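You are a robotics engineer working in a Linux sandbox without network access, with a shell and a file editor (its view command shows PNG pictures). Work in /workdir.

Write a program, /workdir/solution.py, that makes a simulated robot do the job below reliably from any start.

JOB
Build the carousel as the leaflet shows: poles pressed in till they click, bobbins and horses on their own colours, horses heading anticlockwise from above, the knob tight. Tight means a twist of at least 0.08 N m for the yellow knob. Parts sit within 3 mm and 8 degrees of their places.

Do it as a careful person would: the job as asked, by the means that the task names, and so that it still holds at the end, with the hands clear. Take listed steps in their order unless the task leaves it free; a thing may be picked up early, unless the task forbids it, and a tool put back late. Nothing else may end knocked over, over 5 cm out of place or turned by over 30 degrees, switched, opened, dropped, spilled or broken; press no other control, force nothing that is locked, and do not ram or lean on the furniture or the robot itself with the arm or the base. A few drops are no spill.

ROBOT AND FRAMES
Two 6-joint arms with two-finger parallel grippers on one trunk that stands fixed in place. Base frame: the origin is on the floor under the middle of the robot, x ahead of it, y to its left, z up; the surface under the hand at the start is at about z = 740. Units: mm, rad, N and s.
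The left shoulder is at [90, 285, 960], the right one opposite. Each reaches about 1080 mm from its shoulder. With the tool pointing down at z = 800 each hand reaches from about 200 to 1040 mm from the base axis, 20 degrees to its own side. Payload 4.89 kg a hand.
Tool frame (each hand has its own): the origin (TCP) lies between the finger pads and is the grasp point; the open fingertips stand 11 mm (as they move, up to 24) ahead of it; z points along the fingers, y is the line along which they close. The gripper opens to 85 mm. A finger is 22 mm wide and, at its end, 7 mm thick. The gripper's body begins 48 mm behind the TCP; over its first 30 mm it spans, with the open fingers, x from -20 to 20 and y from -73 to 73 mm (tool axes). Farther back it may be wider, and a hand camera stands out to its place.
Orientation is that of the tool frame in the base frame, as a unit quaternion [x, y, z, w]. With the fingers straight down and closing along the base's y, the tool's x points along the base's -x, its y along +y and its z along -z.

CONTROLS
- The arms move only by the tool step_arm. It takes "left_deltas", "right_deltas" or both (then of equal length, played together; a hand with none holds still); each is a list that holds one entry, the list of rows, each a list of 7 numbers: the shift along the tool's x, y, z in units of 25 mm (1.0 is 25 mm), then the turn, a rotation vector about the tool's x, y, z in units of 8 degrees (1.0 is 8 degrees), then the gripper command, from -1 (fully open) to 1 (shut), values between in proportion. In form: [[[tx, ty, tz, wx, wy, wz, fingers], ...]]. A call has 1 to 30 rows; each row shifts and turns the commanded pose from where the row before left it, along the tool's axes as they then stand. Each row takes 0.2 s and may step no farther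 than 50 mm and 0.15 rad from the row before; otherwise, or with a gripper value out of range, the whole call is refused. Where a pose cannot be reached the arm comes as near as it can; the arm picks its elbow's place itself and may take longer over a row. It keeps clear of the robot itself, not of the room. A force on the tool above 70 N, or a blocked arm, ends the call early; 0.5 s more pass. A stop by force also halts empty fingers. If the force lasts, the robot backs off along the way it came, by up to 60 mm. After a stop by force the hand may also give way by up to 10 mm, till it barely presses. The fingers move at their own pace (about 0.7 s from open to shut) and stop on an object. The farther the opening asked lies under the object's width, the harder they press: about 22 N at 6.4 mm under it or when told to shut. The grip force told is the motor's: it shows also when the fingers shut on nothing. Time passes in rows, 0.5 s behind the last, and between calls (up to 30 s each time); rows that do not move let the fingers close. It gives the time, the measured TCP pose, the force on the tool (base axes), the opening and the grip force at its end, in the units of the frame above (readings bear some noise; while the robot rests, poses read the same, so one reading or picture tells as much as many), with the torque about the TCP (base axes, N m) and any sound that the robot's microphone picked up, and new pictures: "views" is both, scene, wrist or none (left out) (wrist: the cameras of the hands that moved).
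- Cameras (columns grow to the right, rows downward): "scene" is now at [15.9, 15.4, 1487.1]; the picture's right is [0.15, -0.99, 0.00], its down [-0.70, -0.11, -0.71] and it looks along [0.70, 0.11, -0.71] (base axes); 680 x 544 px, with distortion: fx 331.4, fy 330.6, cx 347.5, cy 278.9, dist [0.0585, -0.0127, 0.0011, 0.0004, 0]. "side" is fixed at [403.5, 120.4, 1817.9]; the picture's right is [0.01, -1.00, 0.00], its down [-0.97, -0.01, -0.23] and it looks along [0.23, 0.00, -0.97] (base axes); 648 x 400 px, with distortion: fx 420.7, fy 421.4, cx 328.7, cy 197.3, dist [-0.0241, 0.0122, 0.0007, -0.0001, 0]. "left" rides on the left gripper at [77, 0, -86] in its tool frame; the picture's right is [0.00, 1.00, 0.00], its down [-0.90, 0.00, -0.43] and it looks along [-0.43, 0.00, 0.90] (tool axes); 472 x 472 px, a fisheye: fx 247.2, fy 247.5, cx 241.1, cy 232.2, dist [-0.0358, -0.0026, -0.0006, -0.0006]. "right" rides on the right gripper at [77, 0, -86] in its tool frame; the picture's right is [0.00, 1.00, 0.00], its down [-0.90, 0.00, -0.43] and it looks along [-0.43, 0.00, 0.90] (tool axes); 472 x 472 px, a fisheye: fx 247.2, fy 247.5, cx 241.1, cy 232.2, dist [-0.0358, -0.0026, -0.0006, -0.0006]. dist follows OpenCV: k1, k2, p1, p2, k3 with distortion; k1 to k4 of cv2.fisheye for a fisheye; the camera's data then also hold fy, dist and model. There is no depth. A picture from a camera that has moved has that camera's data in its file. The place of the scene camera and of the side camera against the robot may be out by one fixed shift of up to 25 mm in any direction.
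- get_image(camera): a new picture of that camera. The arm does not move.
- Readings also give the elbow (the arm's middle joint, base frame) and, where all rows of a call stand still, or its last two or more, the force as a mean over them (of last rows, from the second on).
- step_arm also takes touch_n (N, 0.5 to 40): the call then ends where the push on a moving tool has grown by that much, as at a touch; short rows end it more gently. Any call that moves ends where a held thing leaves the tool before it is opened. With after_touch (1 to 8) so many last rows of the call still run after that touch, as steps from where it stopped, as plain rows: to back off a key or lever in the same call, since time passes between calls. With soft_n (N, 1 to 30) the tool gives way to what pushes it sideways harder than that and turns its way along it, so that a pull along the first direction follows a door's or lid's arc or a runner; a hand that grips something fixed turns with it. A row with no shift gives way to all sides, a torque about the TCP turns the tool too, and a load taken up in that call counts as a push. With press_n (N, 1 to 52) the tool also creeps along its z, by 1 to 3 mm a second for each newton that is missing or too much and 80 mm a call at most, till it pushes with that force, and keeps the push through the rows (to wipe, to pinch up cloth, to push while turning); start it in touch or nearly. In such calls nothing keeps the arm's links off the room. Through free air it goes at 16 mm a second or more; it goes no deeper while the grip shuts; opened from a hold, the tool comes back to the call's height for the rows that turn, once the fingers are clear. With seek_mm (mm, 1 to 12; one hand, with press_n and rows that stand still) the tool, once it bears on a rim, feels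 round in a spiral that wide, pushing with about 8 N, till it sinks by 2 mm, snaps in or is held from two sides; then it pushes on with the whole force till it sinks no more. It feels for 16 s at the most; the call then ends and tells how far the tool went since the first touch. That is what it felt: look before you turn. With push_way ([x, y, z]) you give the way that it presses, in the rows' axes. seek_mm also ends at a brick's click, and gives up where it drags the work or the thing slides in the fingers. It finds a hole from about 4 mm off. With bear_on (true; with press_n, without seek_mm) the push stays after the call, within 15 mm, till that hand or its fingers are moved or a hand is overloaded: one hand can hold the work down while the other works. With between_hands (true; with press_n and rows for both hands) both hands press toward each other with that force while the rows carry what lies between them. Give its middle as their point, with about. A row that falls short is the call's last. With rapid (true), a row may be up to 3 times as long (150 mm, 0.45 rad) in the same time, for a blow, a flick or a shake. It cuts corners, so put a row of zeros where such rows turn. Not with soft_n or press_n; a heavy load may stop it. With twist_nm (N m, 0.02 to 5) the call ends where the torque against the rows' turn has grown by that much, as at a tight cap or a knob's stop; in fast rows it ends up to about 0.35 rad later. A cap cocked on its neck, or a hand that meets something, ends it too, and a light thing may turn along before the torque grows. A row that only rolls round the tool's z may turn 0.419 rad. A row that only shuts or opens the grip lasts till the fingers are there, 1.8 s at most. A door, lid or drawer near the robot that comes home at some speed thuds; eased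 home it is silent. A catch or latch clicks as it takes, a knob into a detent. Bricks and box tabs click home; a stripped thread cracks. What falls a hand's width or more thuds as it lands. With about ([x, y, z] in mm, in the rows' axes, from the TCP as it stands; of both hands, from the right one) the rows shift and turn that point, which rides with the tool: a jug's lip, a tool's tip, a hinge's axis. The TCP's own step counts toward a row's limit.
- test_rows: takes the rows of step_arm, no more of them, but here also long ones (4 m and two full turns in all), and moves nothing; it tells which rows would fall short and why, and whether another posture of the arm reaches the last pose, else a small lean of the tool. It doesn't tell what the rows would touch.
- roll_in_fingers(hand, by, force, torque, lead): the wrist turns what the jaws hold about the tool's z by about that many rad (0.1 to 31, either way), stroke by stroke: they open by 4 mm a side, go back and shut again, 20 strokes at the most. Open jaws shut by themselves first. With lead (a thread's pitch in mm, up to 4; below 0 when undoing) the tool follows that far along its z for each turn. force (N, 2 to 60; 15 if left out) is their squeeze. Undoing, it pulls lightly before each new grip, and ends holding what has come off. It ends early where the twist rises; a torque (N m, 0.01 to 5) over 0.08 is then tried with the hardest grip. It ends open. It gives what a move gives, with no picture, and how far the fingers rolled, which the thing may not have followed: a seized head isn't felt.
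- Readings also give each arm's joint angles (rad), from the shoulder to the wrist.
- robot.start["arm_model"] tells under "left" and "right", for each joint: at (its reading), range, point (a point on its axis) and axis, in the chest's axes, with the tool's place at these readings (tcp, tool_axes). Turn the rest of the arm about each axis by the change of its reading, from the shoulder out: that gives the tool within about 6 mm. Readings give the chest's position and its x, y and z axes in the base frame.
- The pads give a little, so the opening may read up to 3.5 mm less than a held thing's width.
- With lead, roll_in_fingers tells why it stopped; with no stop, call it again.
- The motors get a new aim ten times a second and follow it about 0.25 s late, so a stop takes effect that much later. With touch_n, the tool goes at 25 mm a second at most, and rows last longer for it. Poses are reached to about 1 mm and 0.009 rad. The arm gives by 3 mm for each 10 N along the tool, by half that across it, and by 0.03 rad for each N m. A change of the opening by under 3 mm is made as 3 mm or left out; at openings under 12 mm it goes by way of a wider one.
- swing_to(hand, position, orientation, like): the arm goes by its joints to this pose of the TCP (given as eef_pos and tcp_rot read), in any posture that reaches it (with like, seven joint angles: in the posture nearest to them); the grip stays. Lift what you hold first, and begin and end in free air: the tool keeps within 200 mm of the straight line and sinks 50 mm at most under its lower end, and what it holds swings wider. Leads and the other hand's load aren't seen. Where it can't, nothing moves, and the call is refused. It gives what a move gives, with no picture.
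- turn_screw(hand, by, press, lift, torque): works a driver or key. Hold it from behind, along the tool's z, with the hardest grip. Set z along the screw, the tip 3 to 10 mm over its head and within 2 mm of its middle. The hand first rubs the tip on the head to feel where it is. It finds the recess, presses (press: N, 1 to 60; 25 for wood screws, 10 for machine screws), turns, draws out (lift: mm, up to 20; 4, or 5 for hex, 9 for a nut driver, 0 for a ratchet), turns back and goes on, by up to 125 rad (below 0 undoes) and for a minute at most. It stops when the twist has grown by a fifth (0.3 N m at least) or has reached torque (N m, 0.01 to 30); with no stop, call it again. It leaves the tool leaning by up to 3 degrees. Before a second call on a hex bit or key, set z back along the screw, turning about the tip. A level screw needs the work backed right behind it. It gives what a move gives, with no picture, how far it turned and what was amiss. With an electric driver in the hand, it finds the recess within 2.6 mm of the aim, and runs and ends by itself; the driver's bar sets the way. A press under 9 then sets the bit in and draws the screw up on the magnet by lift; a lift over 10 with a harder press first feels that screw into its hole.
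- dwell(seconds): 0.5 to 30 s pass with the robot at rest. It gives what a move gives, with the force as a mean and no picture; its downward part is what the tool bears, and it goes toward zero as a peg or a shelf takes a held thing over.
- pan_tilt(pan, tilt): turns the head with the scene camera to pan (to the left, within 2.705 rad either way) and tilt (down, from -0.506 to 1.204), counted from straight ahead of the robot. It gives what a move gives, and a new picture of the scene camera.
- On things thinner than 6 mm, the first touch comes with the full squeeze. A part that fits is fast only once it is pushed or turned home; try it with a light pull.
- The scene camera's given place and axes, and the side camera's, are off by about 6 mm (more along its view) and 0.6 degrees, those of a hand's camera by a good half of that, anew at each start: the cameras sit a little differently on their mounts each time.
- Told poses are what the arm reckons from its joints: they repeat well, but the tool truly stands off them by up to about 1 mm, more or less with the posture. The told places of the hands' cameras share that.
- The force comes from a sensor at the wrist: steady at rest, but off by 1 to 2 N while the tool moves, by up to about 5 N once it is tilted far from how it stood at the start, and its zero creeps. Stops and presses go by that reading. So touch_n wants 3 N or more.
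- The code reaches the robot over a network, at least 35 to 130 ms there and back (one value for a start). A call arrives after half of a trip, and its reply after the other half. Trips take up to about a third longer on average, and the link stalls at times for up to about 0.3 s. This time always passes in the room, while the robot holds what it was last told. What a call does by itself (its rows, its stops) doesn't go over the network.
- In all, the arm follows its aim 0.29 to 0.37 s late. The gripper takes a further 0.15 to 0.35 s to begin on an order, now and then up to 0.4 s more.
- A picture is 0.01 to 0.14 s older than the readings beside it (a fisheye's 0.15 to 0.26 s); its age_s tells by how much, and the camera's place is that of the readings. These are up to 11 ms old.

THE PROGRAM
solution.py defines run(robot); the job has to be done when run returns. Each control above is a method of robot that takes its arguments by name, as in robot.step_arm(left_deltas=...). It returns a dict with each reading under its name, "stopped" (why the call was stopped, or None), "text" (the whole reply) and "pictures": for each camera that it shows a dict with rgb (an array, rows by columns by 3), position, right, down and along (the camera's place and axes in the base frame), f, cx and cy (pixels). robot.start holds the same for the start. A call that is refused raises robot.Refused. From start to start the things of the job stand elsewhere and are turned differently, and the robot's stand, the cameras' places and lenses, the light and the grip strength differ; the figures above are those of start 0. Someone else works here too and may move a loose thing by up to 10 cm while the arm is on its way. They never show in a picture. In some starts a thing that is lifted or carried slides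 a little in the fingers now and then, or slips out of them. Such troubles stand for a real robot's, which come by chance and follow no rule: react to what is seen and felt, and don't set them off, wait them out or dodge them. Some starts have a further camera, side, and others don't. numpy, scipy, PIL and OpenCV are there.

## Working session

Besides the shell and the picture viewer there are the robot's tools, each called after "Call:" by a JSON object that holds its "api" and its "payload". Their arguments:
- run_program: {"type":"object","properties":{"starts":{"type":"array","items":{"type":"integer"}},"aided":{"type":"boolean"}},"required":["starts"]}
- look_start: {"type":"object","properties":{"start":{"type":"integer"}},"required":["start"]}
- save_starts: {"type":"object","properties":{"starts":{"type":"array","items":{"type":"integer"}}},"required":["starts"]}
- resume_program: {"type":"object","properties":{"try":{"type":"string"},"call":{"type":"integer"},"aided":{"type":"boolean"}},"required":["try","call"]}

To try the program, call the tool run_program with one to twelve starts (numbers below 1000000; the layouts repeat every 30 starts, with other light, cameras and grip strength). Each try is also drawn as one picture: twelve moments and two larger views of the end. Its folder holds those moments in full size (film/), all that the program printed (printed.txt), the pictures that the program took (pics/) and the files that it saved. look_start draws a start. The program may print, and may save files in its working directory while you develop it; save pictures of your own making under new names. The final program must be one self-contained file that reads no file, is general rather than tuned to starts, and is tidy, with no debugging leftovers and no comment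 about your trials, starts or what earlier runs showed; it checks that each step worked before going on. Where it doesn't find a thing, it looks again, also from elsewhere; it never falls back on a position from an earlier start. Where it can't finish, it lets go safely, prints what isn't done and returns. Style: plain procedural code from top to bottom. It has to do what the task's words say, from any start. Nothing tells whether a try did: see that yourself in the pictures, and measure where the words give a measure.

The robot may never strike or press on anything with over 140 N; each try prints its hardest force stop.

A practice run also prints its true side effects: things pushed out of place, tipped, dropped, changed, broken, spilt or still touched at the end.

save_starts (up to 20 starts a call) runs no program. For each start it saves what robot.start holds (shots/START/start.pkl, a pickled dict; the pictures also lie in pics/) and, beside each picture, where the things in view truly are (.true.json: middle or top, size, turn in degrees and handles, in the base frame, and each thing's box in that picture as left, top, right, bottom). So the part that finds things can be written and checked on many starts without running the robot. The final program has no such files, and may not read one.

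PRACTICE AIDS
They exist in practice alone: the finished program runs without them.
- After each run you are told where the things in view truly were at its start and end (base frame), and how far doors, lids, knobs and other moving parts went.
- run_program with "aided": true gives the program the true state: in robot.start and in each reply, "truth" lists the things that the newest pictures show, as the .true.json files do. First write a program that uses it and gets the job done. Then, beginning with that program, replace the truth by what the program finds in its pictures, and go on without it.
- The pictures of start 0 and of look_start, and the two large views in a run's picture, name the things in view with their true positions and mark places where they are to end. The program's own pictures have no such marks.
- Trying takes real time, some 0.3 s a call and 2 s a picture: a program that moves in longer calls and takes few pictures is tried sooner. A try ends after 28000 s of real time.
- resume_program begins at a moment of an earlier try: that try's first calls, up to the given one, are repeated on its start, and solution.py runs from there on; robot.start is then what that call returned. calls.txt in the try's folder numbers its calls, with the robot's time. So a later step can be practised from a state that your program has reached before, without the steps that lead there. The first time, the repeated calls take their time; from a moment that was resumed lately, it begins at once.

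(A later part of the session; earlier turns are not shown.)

```bash
cd /workdir && wc -l src/*.py dev/*.py && cat mk.sh && cat src/1_base.py
```

```text
  298 src/1_base.py
  433 src/2_vision.py
  274 src/3_motion.py
  650 src/4_skills.py
   38 dev/chaos.py
   11 dev/draw.py
   22 dev/e1.py
   36 dev/e2.py
    9 dev/e3.py
   59 dev/extra.py
   86 dev/hooks.py
   30 dev/x0.py
   49 dev/x1.py
 1995 total
#!/bin/bash
# mk.sh [final | dev [run call]]
cd /workdir
cat src/[1-9]_*.py > solution.py
if [ "$1" != final ]; then
  if [ -n "$2" ]; then echo "RESUME=('$2',$3)" >> solution.py; else echo "RESUME=None" >> solution.py; fi
  cat dev/hooks.py >> solution.py
  [ -f dev/extra.py ] && cat dev/extra.py >> solution.py
fi
python3 -m py_compile solution.py
"""Builds the toy carousel: turntable, column, poles, bobbins, horses, canopy, knob.

Every thing on the table, and the hand itself, is modelled as a few convex solids. The same models
serve to find the things in pictures, to measure their places and to keep the arms clear of them.
Lengths are in mm; a pose is a 4 x 4 matrix in the base frame unless its name says otherwise.
"""
import functools
import itertools

import cv2
import numpy as np
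from numpy.linalg import inv, norm
from scipy.ndimage import gaussian_filter1d
from scipy.spatial import ConvexHull
from scipy.spatial.transform import Rotation

TABLE = 740.0
SIDE = {"left": 1, "right": -1}
BOBBIN_HEIGHT = {"red": 20.0, "green": 25.5, "orange": 31.0, "purple": 36.5, "yellow": 42.0}
SOCKET_CIRCLE = 70.0
SOCKET_TOP = 26.0
POLE_LENGTH = 122.0
POLE_SEAT = 12.0
BELLY = 13.0
AXLE_TOP = 225.5
SEAT = {"turntable": 19.5, "column": 55.5, "canopy": 160.0, "knob": 212.0}     # heights on the axle
THREAD_PITCH = 1.25
KNOB_TWIST = 0.15
CAMERA, CAMERA_AXIS = (77, 0, -86), (-0.43, 0, 0.9)      # in the tool frame
ORDER = ("turntable", "column", "pole", "bobbin", "horse", "canopy", "knob")
SMALL = ("column", "pole", "bobbin", "horse", "knob")

# Range of hue (degrees) and least saturation, in a picture balanced on the grey table.
HUES = {"red": (-20, 12, 0.28), "orange": (12, 35, 0.40), "wood": (24, 52, 0.22),
        "yellow": (40, 72, 0.33), "green": (92, 148, 0.22), "teal": (160, 194, 0.25),
        "blue": (205, 242, 0.28), "purple": (248, 300, 0.22)}
ALIKE = {"orange": ("wood",), "yellow": ("wood",), "wood": ("orange", "yellow")}

THINGS = []     # all that is known to stand on the table, sit on the carousel or lie in a hand
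STATE = {}      # the robot, its last readings, what each hand was last told, the cameras' corrections


class Setback(Exception):
    """A step did not work; the text says what was seen or felt."""


# ---------------------------------------------------------------- poses

def shift(x, y, z):
    pose = np.eye(4)
    pose[:3, 3] = x, y, z
    return pose


def turn(x, y, z):
    """A turn by a rotation vector in degrees."""
    pose = np.eye(4)
    pose[:3, :3] = cv2.Rodrigues(np.radians([x, y, z]))[0]
    return pose


def twist(six):
    return shift(*six[:3]) @ turn(*six[3:])


def apply(pose, points):
    return np.asarray(points, float) @ pose[:3, :3].T + pose[:3, 3]


def raised(pose, height):
    return shift(0, 0, height) @ pose


def turn_vector(pose):
    return np.degrees(Rotation.from_matrix(pose[:3, :3]).as_rotvec())


def heading(pose):
    return np.degrees(np.arctan2(pose[1, 0], pose[0, 0]))


def lean(pose):
    return np.degrees(np.arccos(np.clip(pose[2, 2], -1, 1)))


def upright(pose):
    return shift(*pose[:3, 3]) @ turn(0, 0, heading(pose))


def apart(a, b):
    """The level distance between two poses."""
    return norm(a[:2, 3] - b[:2, 3])


def wrap(degrees):
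    return (degrees + 180) % 360 - 180


# ---------------------------------------------------------------- models

def solid(colour, corners, spacing=2.5):
    """A convex piece. Each edge sample holds its place, its direction and its two faces' normals."""
    corners = np.array(corners, float)
    hull = ConvexHull(corners)
    normals = hull.equations[:, :3]
    edges = []
    for face, others in enumerate(hull.neighbors):
        for k, other in enumerate(others):
            if face < other and normals[face] @ normals[other] < 0.99995:
                a, b = corners[np.delete(hull.simplices[face], k)]
                count = max(1, round(norm(b - a) / spacing))
                edges += [[a + (b - a) * (i + 0.5) / count, (b - a) / norm(b - a), normals[face], normals[other]]
                          for i in range(count)]
    faces = corners[hull.simplices]
    areas = norm(np.cross(faces[:, 1] - faces[:, 0], faces[:, 2] - faces[:, 0]), axis=1) / 2
    chance = np.random.default_rng(0)
    drawn = faces[chance.choice(len(faces), int(areas.sum() / spacing ** 2 / 5), p=areas / areas.sum())]
    skin = np.einsum("nk,nkj->nj", chance.dirichlet([1, 1, 1], len(drawn)), drawn)
    centre = corners.mean(0)
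    return {"colour": colour, "corners": corners, "planes": np.unique(hull.equations.round(5), axis=0),
            "edges": np.array(edges), "skin": skin, "centre": centre,
            "radius": norm(corners - centre, axis=1).max()}


def circle(radius, z, x=0.0, y=0.0, count=24):
    angles = np.arange(count) * 2 * np.pi / count
    return np.c_[x + radius * np.cos(angles), y + radius * np.sin(angles), np.full(count, z)]


def turned(colour, profile, x=0.0, y=0.0):
    """A round solid from (radius, height) pairs."""
    count = 72 if profile[0][0] > 50 else 24
    return solid(colour, np.vstack([circle(r, z, x, y, count) for r, z in profile]))


def slab(colour, outline, thickness, spacing=2.5):
    """A flat solid from an outline of (x, z) pairs."""
    return solid(colour, [(x, s * thickness / 2, z) for x, z in outline for s in (-1, 1)], spacing)


def hole(radius, z, x=0.0, y=0.0, facing=1):
    """Edge samples for the rim of a hole."""
    inward = -circle(1, 0)
    up = np.array([0, 0, facing])
    return np.stack([circle(radius, z, x, y), np.cross(inward, up), up + 0.01 * inward, 0.01 * inward - up], 1)


def outside(piece, points):
    """How far points lie outside a solid (never more than the true distance)."""
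    return (points @ piece["planes"][:, :3].T + piece["planes"][:, 3]).max(-1)


def shape(solids, holes=()):
    edges = list(holes)
    for piece in solids:
        keep = np.ones(len(piece["edges"]), bool)
        for other in solids:
            if other is not piece and other["colour"] == piece["colour"]:
                keep &= outside(other, piece["edges"][:, 0]) > 0.1
        edges.append(piece["edges"][keep])
    cloud = np.vstack([part for s in solids for part in (s["corners"], s["edges"][:, 0], s["skin"])])
    cloud = cloud[np.unique((cloud / 4).round(), axis=0, return_index=True)[1]]
    return {"solids": solids, "edges": np.vstack(edges), "cloud": cloud,
            "corners": np.vstack([s["corners"] for s in solids]), "middle": (cloud.min(0) + cloud.max(0)) / 2}


def socket_place(index):
    return turn(0, 0, 72 * index) @ shift(SOCKET_CIRCLE, 0, 0)


def turntable_shape(colours=()):
    solids = [turned("wood", [(97.8, 0), (97.8, 12)]), turned("wood", [(18.8, 12), (18.8, 36)])]
    holes = [hole(6.5, 36)]
    for index, colour in enumerate(colours):
        x, y = socket_place(index)[:2, 3]
        solids.append(turned(colour, [(13, 12), (13, SOCKET_TOP)], x, y))
        holes.append(hole(6.7, SOCKET_TOP, x, y))
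    return shape(solids, holes)


def tube_shape(colour, radius, height):
    profile = [(radius - 0.9, 0), (radius, 0.9), (radius, height - 0.7), (radius - 0.7, height)]
    return shape([turned(colour, profile)], [hole(6.6, height), hole(6.6, 0, facing=-1)])


def horse_shape(colour):
    """The bore is the z axis and the horse heads along x."""
    return shape([slab(colour, [(-26, 14), (25.5, 14), (26.5, 22), (25, 36), (-20, 36), (-26, 31)], 19.5),
                  slab(colour, [(14.5, 14), (16, 0), (24, 0), (25.5, 14)], 19.5),
                  slab(colour, [(-14.5, 14), (-18, 0), (-26.5, 0), (-26, 14)], 19.5),
                  slab(colour, [(12.5, 36), (16, 50.5), (19, 55.5), (22, 57), (27.5, 45.5), (26, 36)], 16.4),
                  slab(colour, [(22, 53.5), (26, 55), (38.5, 45.5), (36, 40.5), (26, 44)], 16.4),
                  slab("white", [(-26, 33), (-31.5, 30), (-33.5, 14), (-26, 21)], 5.5)], [hole(6.8, 36)])


def canopy_shape():
    solids = [turned("white", [(17, 29), (17, 52)])]
    rings = [circle(r, z, count=72) for r, z in ((97.9, 0), (97.9, 7), (16, 30))]
    for stripe in range(12):
        sector = np.arange(6 * stripe, 6 * stripe + 7) % 72
        corners = np.vstack([ring[sector] for ring in rings] + [[0, 0, 0], [0, 0, 30]])
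        solids.append(solid("white" if stripe % 2 else "red", corners, 4))
    return shape(solids, [hole(6.4, 52)])


def new_thing(kind, colour, model):
    """A thing's state is "unseen", "loose", "held" or "mounted"; it is "fast" once it is known to sit right."""
    name = f"{colour} {kind}" if kind in ("bobbin", "horse") else kind
    thing = {"kind": kind, "colour": colour, "name": name, "shape": model, "pose": np.eye(4),
             "state": "unseen", "fast": False}
    THINGS.append(thing)
    return thing


def list_things():
    """Large things come first, so that they are known when the small ones are looked for."""
    THINGS.clear()
    new_thing("foot", "blue", shape([turned("blue", [(85, 0), (85, 15.5), (82.5, 18)]),
                                     turned("white", [(22, 18), (22, 20)]),
                                     turned("wood", [(6, 20), (6, 211), (4.5, 213.5)]),
                                     turned("steel", [(3.8, 213.5), (3.8, AXLE_TOP)])]))
    new_thing("canopy", "red", canopy_shape())
    new_thing("turntable", "wood", turntable_shape())
    new_thing("leaflet", "paper", shape([slab("paper", [(0, 0), (150, 261), (152, 260), (2, 0)], 426, 8)]))
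    new_thing("rack", "wood", shape([slab("wood", [(-95, 0), (95, 0), (95, 4), (-95, 4)], 60),
                                     slab("wood", [(-95, 4), (95, 4), (95, 30), (-95, 30)], 40)]))
    new_thing("column", "teal", tube_shape("teal", 18, 104))
    for colour in BOBBIN_HEIGHT:
        new_thing("horse", colour, horse_shape(colour))
    new_thing("knob", "yellow", shape([turned("yellow", [(12.5, 0), (14.9, 2.4), (14.9, 19), (5.8, 30)])],
                                      [hole(4.3, 0, facing=-1)]))
    for colour, height in BOBBIN_HEIGHT.items():
        new_thing("bobbin", colour, tube_shape(colour, 11, height))
    for slot in range(5):
        pole = new_thing("pole", "white", shape([turned("white", [(4, 0), (5.9, 2), (5.9, POLE_LENGTH)])]))
        pole.update(slot=slot, socket=slot, pose=shift(38 * (slot - 2), 0, 4))


def the(name):
    return next(thing for thing in THINGS if thing["name"] == name)


def standing(but=()):
    """The things whose places are known and that no hand holds."""
    return [t for t in THINGS if t["state"] in ("loose", "mounted") and not any(t is b for b in but)]


def middle(thing):
    return apply(thing["pose"], thing["shape"]["middle"])


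def upended(thing):
    """The pose of a round thing with its two ends exchanged."""
    return thing["pose"] @ shift(0, 0, thing["shape"]["corners"][:, 2].max()) @ turn(180, 0, 0)


def carousel():
    """The foot and all on it; the turntable comes first once it hides the foot."""
    return sorted([the("foot")] + [t for t in THINGS if t["state"] == "mounted"], key=lambda t: t["kind"] != "turntable")


def company(thing):
    """The thing that shows best where this one is, followed by all that moves together with it."""
    if thing["kind"] == "rack" or "slot" in thing:
        return [the("rack")] + [t for t in THINGS if "slot" in t]
    return carousel() if thing["kind"] == "foot" or thing["state"] == "mounted" else [thing]


def carry_along(things, pose):
    """Gives the first thing a new pose and moves the others with it."""
    change = pose @ inv(things[0]["pose"])
    for thing in things:
        thing["pose"] = change @ thing["pose"]


def fingertip(opening):
    """How far the fingertips stand ahead of the TCP."""
    return np.sqrt(57.15 ** 2 - (opening / 2 - 4.9) ** 2) - 32.7


@functools.lru_cache(None)
def hand_shape(opening):
    """The gripper with its camera, in the tool frame."""
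    pad, tip = opening / 2, fingertip(opening)
    knuckle_y, knuckle_z = np.interp(opening, [0, 42, 85], [54.5, 59, 62]), np.interp(opening, [0, 85], [-60, -84])
    finger = [(11, [(pad, tip), (pad + 7, tip), (pad + 14.5, tip - 7), (pad + 14.5, tip - 40), (pad, tip - 40)]),
              (13.5, [(pad + 1, tip - 38), (pad + 14, tip - 38), (pad + 28, tip - 44), (pad + 31, tip - 50),
                      (knuckle_y + 6, knuckle_z + 2), (knuckle_y + 5, knuckle_z - 5), (35, -92)]),
              (19.5, [(pad + 1, tip - 39), (pad + 14, tip - 40), (pad + 14, tip - 48), (19, -88), (7, -84)])]
    solids = [solid("black", [(x, side * y, z) for y, z in outline for x in (-half, half)], 6)
              for half, outline in finger for side in (-1, 1)]
    palm = [(15, 27, -48), (20, 42, -78), (30, 38, -100)]
    solids.append(solid("black", [(a * x, b * y, z) for x, y, z in palm for a in (-1, 1) for b in (-1, 1)], 6))
    solids.append(solid("black", np.vstack([circle(39.5, z, count=12) for z in (-98, -200)]), 20))
    solids.append(slab("black", [(-56, -82), (-20, -82), (-20, -122), (-56, -122)], 36, 20))
    camera = [slab("black", [(63, -93), (89, -82), (101, -105), (76, -117)], 28, 20),
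              slab("black", [(35, -112), (70, -100), (76, -114), (35, -130)], 20, 20)]
    return {"solids": solids, "camera": camera}
```

```bash
cd /workdir && sed -n 1,420p src/2_vision.py
```

```text
# ---------------------------------------------------------------- pictures

def eye(picture):
    """The camera's pose: the told one with the correction found for its mount."""
    return picture["told"] @ STATE["mount"][picture["camera"]]


def project(picture, points):
    local = apply(inv(eye(picture)), points)
    x, y, z = local[..., 0], local[..., 1], local[..., 2]
    k = picture["dist"]
    if picture["model"] == "fisheye":
        r = np.hypot(x, y) + 1e-9
        angle = np.minimum(np.arctan2(r, z), 1.5)
        scale = angle * np.polyval([k[3], k[2], k[1], k[0], 1], angle ** 2) / r
        u, v = x * scale, y * scale
    else:
        depth = np.maximum(z, np.hypot(x, y) / 1.6 + 1e-9)
        x, y = x / depth, y / depth
        r2 = x * x + y * y
        scale = np.polyval([k[4], k[1], k[0], 1], r2)
        u = x * scale + 2 * k[2] * x * y + k[3] * (r2 + 2 * x * x)
        v = y * scale + k[2] * (r2 + 2 * y * y) + 2 * k[3] * x * y
    return np.stack([picture["f"] * u + picture["cx"], picture["fy"] * v + picture["cy"]], -1)


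def sample(image, pixels):
    """An image's values at a two-dimensional array of pixel places; zero beyond its border."""
    pixels = pixels.astype(np.float32)
    return cv2.remap(image.astype(np.float32, copy=False), pixels[..., 0], pixels[..., 1], cv2.INTER_LINEAR)


def paint(mask, pixels):
    cv2.fillConvexPoly(mask, cv2.convexHull((pixels * 16).round().astype(np.int32)), 1, shift=4)


def outline_points(piece):
    return np.vstack([piece["corners"], piece["edges"][::1 + len(piece["edges"]) // 80, 0]])


def grown(mask, pixels):
    return cv2.dilate(mask.astype(np.uint8), np.ones((2 * pixels + 1, 2 * pixels + 1), np.uint8)) > 0


def table_grid(height, step=4):
    x, y = np.mgrid[260:1160:step, -780:780:step]
    return np.stack([x, y, np.full(x.shape, TABLE + height)], -1)


def grid_cells(points):
    """Where points lie in the table's grid, as pixel places."""
    return (points[..., 1::-1] - [-780, 260]) / 4


def prepare(camera, raw, blockers):
    """Adds to a picture its camera's pose, the pixels not covered by the hand, and balanced colours."""
    picture = dict(raw, camera=camera, blockers=blockers, told=np.eye(4), silhouettes={})
    axes = np.array([raw["right"], raw["down"], raw["along"]]).T
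    picture["told"][:3] = np.c_[Rotation.from_matrix(axes).as_matrix(), raw["position"]]
    rgb = raw["rgb"].astype(np.float32)
    rows, columns = np.indices(rgb.shape[:2])
    covered = np.ones(rgb.shape[:2], np.uint8)
    covered[1:-1, 1:-1] = 0
    if raw["model"] == "fisheye":
        covered[np.hypot(columns - raw["cx"], rows - raw["cy"]) > 0.98 * raw["f"]] = 1
    picture["lens"] = ~grown(covered, 2)
    for blocker in blockers[:1]:
        for piece in blocker["shape"]["solids"]:
            paint(covered, project(picture, apply(blocker["pose"], outline_points(piece))))
    picture["open"] = ~grown(covered, 2)
    smooth = cv2.GaussianBlur(rgb, (0, 0), 0.7) + 1
    spots = project(picture, table_grid(0, 12)[16:56, 28:-28])
    seen = sample(smooth, spots)[sample(picture["open"], spots) > 0.99]
    tints = seen / seen.mean(1, keepdims=True)
    if camera not in STATE["tint"]:
        tint = np.median(tints, 0)
        for window in (0.1, 0.04):
            tint = np.median(tints[abs(tints - tint).max(1) < window], 0)
        STATE["tint"][camera] = tint
    grey = seen[abs(tints - STATE["tint"][camera]).max(1, initial=0) < 0.05]
    level = np.median(grey) if len(grey) > 30 else np.median(smooth[picture["open"]])
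    picture["hsv"] = cv2.cvtColor(smooth / STATE["tint"][camera] / np.float32(level), cv2.COLOR_RGB2HSV)
    picture["contrast"] = rgb - 0.35 * rgb.mean(2, keepdims=True)
    return picture


def coloured(picture, colour):
    hue, saturation, value = cv2.split(picture["hsv"])
    if colour == "paper":
        return (saturation < 0.16) & (value > 1.12)
    if colour == "white":       # brighter than the table round about
        pale = np.float32((saturation < 0.16) & (value > 0.62))
        return (pale > 0) & (value > 1.07 * (cv2.blur(value * pale, (45, 45)) + 0.1) / (cv2.blur(pale, (45, 45)) + 0.11))
    if colour == "grey":
        return (saturation < 0.07) & (value > 0.62)
    low, high, least = HUES[colour]
    return ((hue - low) % 360 < high - low) & (saturation > least) & (saturation * value > 0.09)


def hidden(points, viewpoint, things, margin=-0.3):
    """Which points have one of the things, grown by the margin, between them and the viewpoint."""
    result = np.zeros(len(points), bool)
    for thing in things:
        back = inv(thing["pose"])
        start, ends = apply(back, viewpoint), apply(back, points)
        rays = ends - start
        for piece in thing["shape"]["solids"]:
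            along = np.clip(rays @ (piece["centre"] - start) / (rays ** 2).sum(1), 0, 1)
            near = norm(start + along[:, None] * rays - piece["centre"], axis=1) < piece["radius"] + margin + 2
            if near.any():
                normals, offsets = piece["planes"][:, :3], piece["planes"][:, 3] - margin
                a, b = normals @ start + offsets, ends[near] @ normals.T + offsets
                crossing = a / np.where(a == b, 1e-9, a - b)
                enter = np.where(a > 0, np.where(b > 0, 2, crossing), 0).max(1)
                leave = np.where((a <= 0) & (b > 0), crossing, 1).min(1)
                result[near] |= enter < leave
    return result


# ---------------------------------------------------------------- finding things by their colour

def silhouette(picture, thing, colours=None):
    """The pixels that a thing covers with its pieces of these colours, or with all."""
    key = (id(thing["shape"]), thing["pose"].tobytes(), eye(picture).tobytes(), colours)
    if key not in picture["silhouettes"]:
        drawn = np.zeros(picture["open"].shape, np.uint8)
        for piece in thing["shape"]["solids"]:
            if colours is None or piece["colour"] in colours:
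                paint(drawn, project(picture, apply(thing["pose"], outline_points(piece))))
        picture["silhouettes"][key] = np.flatnonzero(drawn)
    return picture["silhouettes"][key]


def colour_views(thing, pictures):
    """For each picture: the pixels of the thing's colour that no other thing accounts for, and the pixels
    in which the thing would show."""
    alike = (thing["colour"],) + ALIKE.get(thing["colour"], ())
    views = []
    for picture in pictures:
        covered, taken = np.zeros((2, *picture["open"].shape), bool)
        for other in standing() + picture["blockers"][1:]:
            if other["shape"] is not thing["shape"]:
                covered.flat[silhouette(picture, other)] |= other["kind"] != "foot"
                taken.flat[silhouette(picture, other, alike + ("paper",))] = True
        mask = coloured(picture, thing["colour"]) & picture["open"] & ~grown(taken, 2)
        views.append((picture, mask, picture["open"] & ~grown(covered | taken, 2) | mask))
    return views


def overlap(thing, pose, views):
    """How well the thing at this pose covers the pixels of its colour there, from 0 to 1."""
    pieces = [outline_points(s) for s in thing["shape"]["solids"] if s["colour"] == thing["colour"]]
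    points, cuts = apply(pose, np.vstack(pieces)), np.cumsum([len(p) for p in pieces])[:-1]
    both, either = 0, 25
    for picture, mask, usable in views:
        pixels = project(picture, points)
        border = 4 + 0.15 * np.ptp(pixels, axis=0).min()
        low = np.maximum(pixels.min(0) - border, 0).astype(int)
        high = np.minimum(pixels.max(0) + border + 1, mask.shape[::-1]).astype(int)
        if (high > low).all():
            window = np.s_[low[1]:high[1], low[0]:high[0]]
            drawn = np.zeros(mask[window].shape, np.uint8)
            for part in np.split(pixels - low, cuts):
                paint(drawn, part)
            both += np.count_nonzero(drawn & mask[window])
            either += np.count_nonzero(drawn & usable[window] | mask[window])
            either += 0.2 * np.count_nonzero(drawn > usable[window])
    return both / either


def slide_to_best(thing, pose, views, steps):
    """Shifts and turns a pose on the table for as long as the overlap grows."""
    best = overlap(thing, pose, views)
    degrees_per_mm = 115 / np.ptp(thing["shape"]["corners"], axis=0).max()
    for step in steps:
        for _ in range(12):
            before = best
            for x, y, angle in np.vstack([np.eye(3), -np.eye(3)]) * step:
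                pivot = shift(*apply(pose, thing["shape"]["middle"]))
                trial = pivot @ shift(x, y, 0) @ turn(0, 0, angle * degrees_per_mm) @ inv(pivot) @ pose
                score = overlap(thing, trial, views)
                if score > best + 1e-3:
                    best, pose = score, trial
            if best == before:
                break
    return best, pose


def mosaic(views, height):
    """The share of the views in which each spot of a level plane shows the colour."""
    grid = table_grid(height)
    hits, seen = 0, 0
    for picture, mask, usable in views:
        spots = project(picture, grid)
        hits, seen = hits + sample(mask, spots), seen + sample(usable, spots)
    return hits / (seen + 0.3)


def find_table(pictures):
    """Marks the spots of the grid that belong to the grey table, not to its neighbours."""
    grey = mosaic([(p, coloured(p, "grey") & p["open"], p["open"]) for p in pictures], 0) > 0.45
    grey = cv2.morphologyEx(grey.astype(np.uint8), cv2.MORPH_OPEN, np.ones((7, 7), np.uint8))
    _, labels, stats, _ = cv2.connectedComponentsWithStats(grey)
    large = [i for i in range(1, len(stats)) if stats[i, cv2.CC_STAT_AREA] > 0.2 * stats[1:, cv2.CC_STAT_AREA].max()]
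    STATE["table"] = np.zeros_like(grey)
    paint(STATE["table"], np.argwhere(np.isin(labels, large))[:, ::-1])


def vacant(thing):
    """The spots of the table's grid on which no other thing stands."""
    taken = np.zeros_like(STATE["table"])
    for other in standing(company(thing)):
        paint(taken, grid_cells(apply(other["pose"], other["shape"]["corners"])))
    return STATE["table"] > taken


def elbow_room(thing):
    """For each spot of the table's grid, the room round a thing that stands there."""
    near_edge = grown(np.pad(STATE["table"][1:-1, 1:-1], 1) == 0, 7)
    size = norm(thing["shape"]["corners"][:, :2], axis=1).max()
    return 4 * cv2.distanceTransform(np.uint8(vacant(thing) & ~near_edge), cv2.DIST_L2, 5) - size


def may_have_fallen(thing):
    return thing["kind"] in SMALL and "hold" in thing


def floor_at(spot, thing):
    """The height of what a thing rests on at a spot: the table, the foot or the turntable."""
    plates = [(the("foot"), 85, 18), (the("turntable"), 98, 12)] if may_have_fallen(thing) else []
    return max([TABLE] + [plate["pose"][2, 3] + height for plate, radius, height in plates
                          if plate["state"] in ("loose", "mounted") and apart(plate["pose"], shift(*spot)) < radius])


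def resting(thing, attitude, spot):
    """The pose of a thing that rests in this attitude with its middle over the spot."""
    centre = apply(attitude, thing["shape"]["middle"])
    bottom = apply(attitude, thing["shape"]["corners"])[:, 2].min()
    return shift(spot[0] - centre[0], spot[1] - centre[1], floor_at(spot, thing) - bottom) @ attitude


def attitudes(thing):
    """The ways in which a thing may rest, as far as they look different: a list of the upright ones,
    then a list for each side on which it may lie or slope at which it may lean."""
    kind = thing["kind"]
    angles = {"horse": range(0, 360, 20), "rack": range(-90, 90, 10), "canopy": range(0, 60, 12),
              "leaflet": range(-40, 41, 10)}.get(kind, [0])
    sides = {"horse": [(90, 0, 0), (-90, 0, 0)],
             "pole": [(0, 90 - slope, 0) for slope in (0, 10, 20, 32, 44)]}.get(kind, [(0, 90, 0)] * (kind in SMALL))
    round_about = range(0, 360, 10 if kind == "pole" else 20)
    return [[turn(0, 0, angle) for angle in angles]] + [[turn(0, 0, angle) @ turn(*side) for angle in round_about]
                                                        for side in sides]


def search(thing, pictures, ways):
    """The best overlap and its pose for a thing anywhere on the table, in one of these attitudes."""
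    views = colour_views(thing, pictures)
    size = np.ptp(apply(ways[0], thing["shape"]["corners"]), axis=0)
    height = 15 if thing["kind"] == "foot" else size[2] / 2
    heat = cv2.GaussianBlur(mosaic(views, height), (0, 0), np.sqrt(size[0] * size[1]) / 14)
    heat *= STATE["table"] if may_have_fallen(thing) else vacant(thing)
    grid, least = table_grid(height), 0.3 * heat.max()
    found = [(0.0, thing["pose"])]
    for _ in range(4):
        if heat.max() <= max(least, 0.02):
            break
        spot = grid[np.unravel_index(heat.argmax(), heat.shape)]
        heat[norm(grid - spot, axis=2) < 15 + size[:2].max() / 2] = 0
        starts = [raised(resting(thing, way, spot), SEAT[thing["kind"]] if thing["state"] == "mounted" else 0)
                  for way in ways]
        starts.sort(key=lambda pose: -overlap(thing, pose, views))
        steps = [step for step in (32, 16, 8, 4, 2, 1) if step <= max(4, size[:2].max() / 10)][:4]
        found += [slide_to_best(thing, pose, views, steps) for pose in starts[:1 + len(starts) // 6]]
    return max(found, key=lambda entry: entry[0])


def read_sockets(pictures):
    """Finds how the turntable is turned and, the first time, in which order its sockets are coloured."""
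    turntable = the("turntable")
    centre = shift(*turntable["pose"][:3, 3])
    band = apply(centre, np.stack([circle(SOCKET_CIRCLE + r, SOCKET_TOP - 3, count=360) for r in range(-10, 11, 2)]))
    shares = dict.fromkeys(BOBBIN_HEIGHT, 0)
    for picture, colour in itertools.product(pictures, shares):
        hue, saturation, _ = cv2.split(picture["hsv"])
        mask = coloured(picture, colour) & picture["open"] & ((abs(hue - 37) > 8) | (saturation > 0.68))
        shares[colour] += gaussian_filter1d(sample(mask, project(picture, band)).mean(0), 7, mode="wrap")

    def match(order):
        return sum(np.roll(shares[colour], -72 * index) for index, colour in enumerate(order))

    if "sockets" not in turntable:
        order = max(itertools.permutations(shares), key=lambda order: match(order).max())
        turntable.update(sockets=order, shape=turntable_shape(order))
    carry_along(company(turntable), centre @ turn(0, 0, match(turntable["sockets"]).argmax()))


# ---------------------------------------------------------------- measuring things by their edges

def edge_profiles(things, picture, span, focus=None):
    """For the visible edge points, or those near a focus: place, pixels across the edge per mm, whether
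    it is a contour, and the picture's edge strength at each half pixel across it."""
    viewpoint = eye(picture)[:3, 3]
    chosen = []
    for thing in things:
        edges = thing["shape"]["edges"] @ thing["pose"][:3, :3].T
        edges[:, 0] += thing["pose"][:3, 3]
        if focus is not None:
            edges = edges[norm(edges[:, 0] - focus, axis=1) < 22]
        facing = np.einsum("nkj,nj->nk", edges[:, 2:], viewpoint - edges[:, 0]) > 0
        sharp = (edges[:, 2] * edges[:, 3]).sum(1) < 0.3
        contour = facing[:, 0] != facing[:, 1]
        chosen.append((edges[contour | sharp & facing.all(1)], contour[contour | sharp & facing.all(1)]))
    edges, contour = (np.concatenate(column) for column in zip(*chosen))
    points = edges[:, 0]
    if len(points) < 6:
        return None
    pixels = project(picture, points)
    blockers = [b for b in picture["blockers"] if b["shape"] is not things[0]["shape"]]
    keep = sample(picture["lens"], pixels[None])[0] > 0.99
    keep[keep] = ~hidden(points[keep], viewpoint, blockers, 1.5)
    keep[keep] = ~hidden(points[keep], viewpoint, standing(things) + things)
    if keep.sum() < 6:
        return None
    edges, contour, points, pixels = edges[keep], contour[keep], points[keep], pixels[keep]
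    slope = np.stack([project(picture, points + 0.1 * axis) - pixels for axis in np.eye(3)], -1) / 0.1
    along = np.einsum("nij,nj->ni", slope, edges[:, 1])
    along /= norm(along, axis=1, keepdims=True) + 1e-9
    across = along[:, ::-1] * [1, -1]
    across *= np.where(np.einsum("ni,nij,nj->n", across, slope, edges[:, 2] + edges[:, 3]) < 0, -1, 1)[:, None]
    line = pixels[:, None] + across[:, None] * np.arange(-2 * span, 2 * span + 1)[:, None] / 2
    profile = sum(sample(picture["contrast"], line + along[:, None] * side) for side in (-1, 0, 1)) / 3
    strength = 2 * norm(gaussian_filter1d(profile, 1.2, axis=1, order=1, mode="nearest"), axis=2)
    return points, np.einsum("ni,nij->nj", across, slope), contour, strength


def nearest_edges(strength, window):
    """The offset in pixels of the best edge near each profile's middle, and the weight it deserves."""
    offsets = (np.arange(1, strength.shape[1] - 1) - strength.shape[1] // 2) / 2
    before, here, after = strength[:, :-2], strength[:, 1:-1], strength[:, 2:]
    merit = np.where((here > before) & (here >= after), here, 0) * np.exp(-0.5 * (offsets / window) ** 2)
    rows, best = np.arange(len(strength)), merit.argmax(1)
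    a, b, c = before[rows, best], here[rows, best], after[rows, best]
    offset = offsets[best] + np.clip(0.25 * (c - a) / np.maximum(2 * b - a - c, 1e-6), -0.25, 0.25)
    return offset, b ** 2 / (b ** 2 + 5 ** 2) / (1 + (offset / (0.6 * window)) ** 2) ** 2


def twist_slopes(points, slopes, frame):
    """Pixels across each edge for a shift (mm) and a turn (degrees) in the axes of a frame."""
    arms, local = apply(inv(frame), points), slopes @ frame[:3, :3]
    return np.c_[local, np.radians(np.cross(arms, local))]


def fit(things, pictures, spread, frame=None, focus=None):
    """Moves things as one body till their edges lie on those in the pictures. spread holds the expected
    errors along and about the frame's axes. Returns the share of the edges found in the last picture."""
    frame = shift(*middle(things[0])) if frame is None else frame
    spread = np.array(spread, float) + 1e-4
    poses = [thing["pose"] for thing in things]
    chance = np.random.default_rng(0)
    six, share = np.zeros(6), 0.0
    for window in (None, 2.0, 1.4, 1.2):
        seen = [edge_profiles(things, picture, 5 if window else 24, focus) for picture in pictures]
        seen = [entry for entry in seen if entry is not None]
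        if not seen:
            return 0.0
        points, slopes, contour, strength = (np.concatenate(column) for column in zip(*seen))
        slopes = twist_slopes(points, slopes, frame @ shift(*six[:3]))
        if window is None:
            few = chance.permutation(len(points))[:400]
            merit = strength[few] ** 2 / (strength[few] ** 2 + 8 ** 2)
            for scale in (1.3, 0.5, 0.2):
                trials = np.vstack([six, six + chance.normal(size=(1500, 6)) * spread * scale])
                cells = np.clip((2 * slopes[few] @ trials.T + 48.5).astype(int), 0, 96)
                scores = np.take_along_axis(gaussian_filter1d(merit, 0.5 + scale, axis=1), cells, 1).mean(0)
                six = trials[(scores - 0.004 * ((trials / spread) ** 2).sum(1)).argmax()]
        else:
            offset, weight = nearest_edges(strength, window)
            share = np.mean(weight[-len(seen[-1][0]):] > 0.15)
            weight *= min(1, 40 * len(pictures) / len(weight)) / 0.3 ** 2
            terms, prior = np.c_[slopes, contour], np.r_[spread, 0.7] ** -2
            six = six + np.linalg.solve(terms.T * weight @ terms + np.diag(prior),
                                        terms.T @ (weight * offset) - prior * np.r_[six, 0])[:6]
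        for thing, pose in zip(things, poses):
            thing["pose"] = frame @ twist(six) @ inv(frame) @ pose
    return share


def fit_best(things, pictures, guesses, frame=None):
    """Fits things from several (pose, spread, doubt) and keeps what, less its doubt, matches best."""
    results = []
    for pose, spread, doubt in guesses:
        carry_along(things, pose)
        results.append((fit(things, pictures, spread, frame), doubt, things[0]["pose"]))
    share, _, pose = max(results, key=lambda result: result[0] - result[1])
    carry_along(things, pose)
    return share


def taper(picture, pose):
    """How much of its corners a pole lacks at the end that a pose has as its origin."""
    across = np.cross(pose[:3, 2], eye(picture)[:3, 3] - pose[:3, 3])
    a, b = np.mgrid[-4:8:0.1, -9:9:0.1]
    patch = sample(picture["hsv"][..., 2] * (1 - picture["hsv"][..., 1]), project(
        picture, pose[:3, 3] + a[..., None] * pose[:3, 2] + b[..., None] * across / norm(across)))
    inside = patch > (np.median(patch[(a > 3) & (abs(b) < 4)]) + np.median(patch[a < -2.5])) / 2
    labels = cv2.connectedComponents(np.uint8(inside))[1]
    a, b = a[labels == labels[-10, 90]], b[labels == labels[-10, 90]]
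    return ((a + b).min() + (a - b).min() + np.ptp(b)) / 2 - a.min()


def calibrate(camera, pictures, things):
    """Finds how a hand's camera sits on its mount, from pictures of the same things from several sides."""
    prior = np.r_[[4, 4, 6, 0.5, 0.5, 0.5, 0.3], [5, 5, 3] * len(things)] ** -2.0
    total = np.zeros(len(prior))
    for window in (5.0, 4.0, 3.0, 2.5, 2.0, 1.5, 1.2, 1.2):
        matrix, vector = np.diag(prior), -prior * total
        for picture, (index, thing) in itertools.product(pictures, enumerate(things)):
            seen = edge_profiles([thing], picture, 10)
```

```bash
cd /workdir && sed -n 420,440p src/2_vision.py; cat src/3_motion.py
```

```text
            seen = edge_profiles([thing], picture, 10)
            if seen is not None:
                points, slopes, contour, strength = seen
                offset, weight = nearest_edges(strength, window)
                weight *= min(1, 60 / len(weight)) * np.mean(weight > 0.15) ** 2 / 0.3 ** 2
                terms = np.zeros((len(points), len(prior)))
                terms[:, :7] = np.c_[-twist_slopes(points, slopes, eye(picture)), contour]
                terms[:, 7 + 3 * index:10 + 3 * index] = twist_slopes(points, slopes, thing["pose"])[:, [0, 1, 5]]
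                matrix, vector = matrix + terms.T * weight @ terms, vector + terms.T @ (weight * offset)
        change = np.linalg.solve(matrix, vector)
        total += change
        STATE["mount"][camera] = STATE["mount"][camera] @ twist(change[:6])
        for thing, (x, y, angle) in zip(things, change[7:].reshape(-1, 3)):
            carry_along(company(thing), thing["pose"] @ twist([x, y, 0, 0, 0, angle]))


# ---------------------------------------------------------------- reach and clearance

def pointing(angle, tilt=0):
    """The tool pointing down, turned about the vertical, and tilted so that its camera sinks."""
    return turn(0, 0, angle) @ turn(0, 180 - tilt, 0)


def posture(hand, tool):
    """The arm's links and wrist roll for a tool pose, elbow up; None where that is out of reach."""
    side, axis = SIDE[hand], tool[:3, 2]
    base = np.array([60.0, 420.0 * side, 960.0])
    wrist = tool[:3, 3] - 242 * axis
    x, y = (wrist - base)[:2]
    if np.hypot(x, y) < 230 or side * tool[1, 3] < -380:
        return None
    swing = np.arctan2(y, x) + side * np.arcsin(134 / np.hypot(x, y))
    ahead, left = np.array([np.cos(swing), np.sin(swing), 0]), np.array([-np.sin(swing), np.cos(swing), 0])
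    if abs(axis @ left) > 0.9 or abs(swing) > 1.6:
        return None
    link = np.cross(axis, left)
    link /= norm(link)
    bend = wrist - 100 * link
    out, up = (bend - base) @ ahead, bend[2] - base[2]
    stretch = np.hypot(out, up)
    if not 200 < stretch < 816:
        return None
    elbow_angle = np.arccos((stretch ** 2 - 425 ** 2 - 392 ** 2) / (2 * 425 * 392))
    shoulder = np.arctan2(out, up) - np.arctan2(392 * np.sin(elbow_angle), 425 + 392 * np.cos(elbow_angle))
    roll = np.degrees(np.arctan2(link @ tool[:3, 1], -link @ tool[:3, 0]))
    elbow = base + 425 * (np.sin(shoulder) * ahead + [0, 0, np.cos(shoulder)])
    return {"roll": roll, "stretch": stretch, "spare": min(174 - abs(roll), 812 - stretch),
            "links": [(wrist + 45 * axis, wrist - 30 * axis), (wrist, bend - 30 * link),
                      (bend, bend + 157 * side * left), (bend + 127 * side * left, elbow)]}


def obstacles(things):
    return np.vstack([apply(thing["pose"], thing["shape"]["cloud"]) for thing in things] + [np.zeros((0, 3))])


def distance_to(solids, points, limit):
    """The least distance from points to solids, or the limit if that is less."""
    for piece in solids:
        near = points[((points - piece["centre"]) ** 2).sum(1) < (piece["radius"] + max(limit, 0)) ** 2]
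        if len(near):
            limit = min(limit, outside(piece, near).min())
    return limit


def clearance(hand, tool, opening, cloud, load=None, limit=15.0):
    """The room between arm, hand and load on one side and the table and a cloud of points on the other.
    load is a thing's shape and the tool's pose in its frame. The ends of the arm's reach count as walls."""
    arm = posture(hand, tool)
    if arm is None:
        return -99.0
    limit = min(limit, arm["spare"], min(b[2] for _, b in arm["links"]) - 60 - TABLE)
    model = hand_shape(round(opening))
    bodies = [(model["solids"] + model["camera"], tool)]
    if load:
        bodies.append((load[0]["solids"], tool @ inv(load[1])))
    for solids, pose in bodies:
        corners = apply(pose, np.vstack([piece["corners"] for piece in solids]))
        low, high = corners.min(0), corners.max(0)
        near = cloud[cloud[:, 2] > low[2] - 15]
        near = near[((near > low - 15) & (near < high + 15)).all(1)]
        limit = distance_to(solids, apply(inv(pose), near), min(limit, low[2] - TABLE))
    for a, b in arm["links"]:
        near = cloud[cloud[:, 2] > min(a[2], b[2]) - 70] - a
        if len(near):
            along = np.clip(near @ (b - a) / ((b - a) @ (b - a)), 0, 1)
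            limit = min(limit, norm(near - along[:, None] * (b - a), axis=1).min() - 55)
    return limit


def between(hand, start, goal, stride, degrees=8):
    """Poses on the straight way to a goal, rolling the way that the wrist's range allows."""
    axis = np.cross(start[:3, 2], goal[:3, 2])
    tilt = axis / (norm(axis) + 1e-12) * np.degrees(np.arctan2(norm(axis), start[:3, 2] @ goal[:3, 2]))
    roll = heading(inv(turn(*tilt) @ start) @ goal)
    first, last = posture(hand, start), posture(hand, goal)
    if first and last:
        roll += 360 * round((last["roll"] - first["roll"] - roll) / 360)
    way = goal[:3, 3] - start[:3, 3]
    count = int(np.ceil(max(norm(way) / stride, np.hypot(roll, norm(tilt)) / degrees, 1)))
    attitude = shift(*-start[:3, 3]) @ start
    return [shift(*start[:3, 3] + way * s) @ turn(*tilt * s) @ attitude @ turn(0, 0, roll * s)
            for s in np.arange(1, count + 1) / count]


def tracks(hand, start, goal, stride):
    """Ways to a goal as seen from above, the best first: for an empty hand the shortest, for a loaded one
    those over bare table, where a fall does least harm."""
    straight = between(hand, start, goal, 5)
    stops = [start, straight[len(straight) // 3], straight[2 * len(straight) // 3], goal]
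    offsets = np.zeros((500, 4, 2))
    offsets[:, 1:3] = np.random.default_rng(0).normal(size=(500, 2, 2)) * np.linspace(0, 180, 500)[:, None, None]
    corners = offsets + [stop[:2, 3] for stop in stops]
    legs, risk = np.diff(corners, axis=1), 0
    if held_by(hand):
        safety = np.clip(elbow_room(held_by(hand)) / (20 + held_by(hand)["shape"]["middle"][2]), 0, 1)
        spots = corners[:, :3, None] + legs[:, :, None] * np.linspace(0, 1, 25)[:, None]
        risk = 1 - sample(safety, grid_cells(spots).reshape(-1, 25, 2)).mean(1).reshape(-1, 3)
    order = (norm(legs, axis=2) * (1 + 5 * risk)).sum(1).argsort()
    for index in [*order[:2], 0, *order[10::25]]:
        poses = [shift(*offset, 0) @ stop for offset, stop in zip(offsets[index], stops)] if index else [start, goal]
        yield [start] + [pose for a, b in zip(poses, poses[1:]) for pose in between(hand, a, b, stride)]


def route(hand, goal):
    """The poses of a free way to a goal, or None. Going far, an empty hand passes over everything if it
    can, and a load is carried as low as the things on the way allow."""
    start, opening, load = tool_pose(hand), reading(hand, "width"), load_of(hand)
    cloud = obstacles(standing())
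    gently = bool(load) and held_by(hand)["kind"] == "pole"     # a pole that falls with any speed rolls far

    def room(pose):
        return clearance(hand, raised(pose, 6 * gently), opening, cloud, load)

    def free(pose):
        return room(pose) > min(13, *(at_end - 1.5 + 0.25 * apart(pose, end) for at_end, end in ends))

    def lowest(pose, height):
        while height < 1200 and not free(raised(pose, height - pose[2, 3])):
            height += 6 if gently else 15
        return height

    ends = [(max(room(end), -20), end) for end in (start, goal)]
    if ends[1][0] < 0:
        return None
    level, far = min(start[2, 3], goal[2, 3]), apart(start, goal) > 150
    stride, cruise = 6 if gently else 15, level
    if far and load:
        cruise = min(level, start[2, 3] - obstacles([held_by(hand)])[:, 2].min() + TABLE + 14 - 6 * gently)
    elif far:
        stride, cruise = 30, max(level, TABLE + AXLE_TOP + 45)
    for track in tracks(hand, start, goal, stride):
        for floor in dict.fromkeys((cruise, level)):
            floors = [min(floor, *(end[2, 3] + 2 * apart(pose, end) for _, end in ends)) for pose in track[1:-1]]
            heights = np.array([start[2, 3], *map(lowest, track[1:-1], floors), goal[2, 3]])
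            if floor >= level:
                heights = np.minimum(np.maximum.accumulate(heights), np.maximum.accumulate(heights[::-1])[::-1])
            steps_apart = np.maximum(abs(np.subtract.outer(range(len(track)), range(len(track)))) - 1, 0)
            way = [start]
            for pose, height in zip(track + [goal], np.r_[(heights - 32 * steps_apart).max(1), goal[2, 3]]):
                way += between(hand, way[-1], raised(pose, height - pose[2, 3]), stride + 15, 8.3)
            if all(map(free, way[2:])):
                return way[1:]
    return None


# ---------------------------------------------------------------- moving and looking

def reading(hand, name):
    return STATE["readings"][f"{hand}_{name}"]


def tool_pose(hand):
    pose = shift(*reading(hand, "eef_pos"))
    pose[:3, :3] = Rotation.from_quat(reading(hand, "tcp_rot")).as_matrix()
    return pose


def held_by(hand):
    return next((thing for thing in THINGS if thing["state"] == "held" and thing["hand"] == hand), None)


def load_of(hand):
    thing = held_by(hand)
    return thing and (thing["shape"], thing["hold"])


def command(control, **arguments):
    """Runs one of the robot's controls and keeps the readings and the held things' poses up to date."""
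    robot = STATE["robot"]
    try:
        STATE["readings"] = getattr(robot, control)(**arguments)
    except robot.Refused as refusal:
        raise Setback(f"the robot refused a move: {refusal}") from refusal
    for thing in filter(None, map(held_by, SIDE)):
        thing["pose"] = tool_pose(thing["hand"]) @ inv(thing["hold"])
    return STATE["readings"]


def check_grip(hand):
    thing = held_by(hand)
    if thing and reading(hand, "width") < thing["width"] - 4:
        thing["state"] = "unseen"
        raise Setback(f"the {thing['name']} slipped out of the fingers")


def play(hand, poses, **options):
    """Takes the tool through poses, one to a row. Returns why it was stopped, or None."""
    fingers = float(np.clip(1 - STATE["opening"][hand] / 42.5, -1, 1))
    steps = [inv(a) @ b for a, b in zip([tool_pose(hand)] + poses, poses)]
    rows = [[*map(float, step[:3, 3] / 25), *map(float, turn_vector(step) / 8), fingers] for step in steps]
    for first in range(0, len(rows), 30):
        stopped = command("step_arm", **{f"{hand}_deltas": [rows[first:first + 30]]}, **options)["stopped"]
        if stopped and held_by(hand):
            feel(hand)
        check_grip(hand)
        if stopped:
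            return stopped
    return None


def move(hand, poses):
    """Goes through free air."""
    stopped = play(hand, poses)
    if stopped:
        raise Setback(f"the {hand} arm was stopped: {stopped}")
    if norm((tool_pose(hand) - poses[-1])[:3, 3]) > 15:
        raise Setback(f"the {hand} arm fell short of its aim")


def travel(hand, goal):
    way = route(hand, goal)
    if way is None:
        raise Setback(f"the {hand} arm has no free way")
    move(hand, way)


def rise(hand, height, stride=12):
    move(hand, between(hand, tool_pose(hand), raised(tool_pose(hand), height), stride))


def settle(hand, goal, point=(0, 0, 0), within=0.45):
    """Corrects the last millimetre, till a point given in the tool frame stands where the goal has it."""
    for attempt in range(4):
        now = tool_pose(hand)
        error = apply(goal, point) - apply(now, point)
        skewed = attempt < 2 and norm(turn_vector(inv(now) @ goal)) > 0.45
        if not skewed and norm(error * [1, 1, 0.4]) < within:
            return
        aim = goal if skewed else shift(*error) @ now
        play(hand, between(hand, now, aim, 5, 2) + [aim])


def lower(hand, depth, stride, touch=5.0):
    """Goes straight down and stops at a touch. Returns whether it got there without one."""
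    now = tool_pose(hand)
    return not play(hand, between(hand, now, raised(now, -depth), stride, 8), touch_n=touch)


def set_fingers(hand, opening):
    if opening != STATE["opening"][hand]:
        STATE["opening"][hand] = opening
        play(hand, [tool_pose(hand)] * 2)


def feel(hand):
    """The force on the tool once it is at rest."""
    command("dwell", seconds=0.5)
    check_grip(hand)
    return np.array(reading(hand, "ft_force"))


def take_picture(hand):
    feel(hand)
    blockers = [{"shape": hand_shape(round(reading(hand, "width"))), "pose": tool_pose(hand)}]
    if held_by(hand):
        blockers.append(dict(held_by(hand)))
    return prepare(hand, STATE["robot"].get_image(camera=hand)["pictures"][hand], blockers)


def park(hand):
    goal = shift(380, 680 * SIDE[hand], 1080) @ pointing(0)
    if norm((tool_pose(hand) - goal)[:3, 3]) > 20:
        travel(hand, goal)


def take_over(hand):
    """Clears the table for one arm by parking the other."""
    park(next(other for other in SIDE if other != hand))
```

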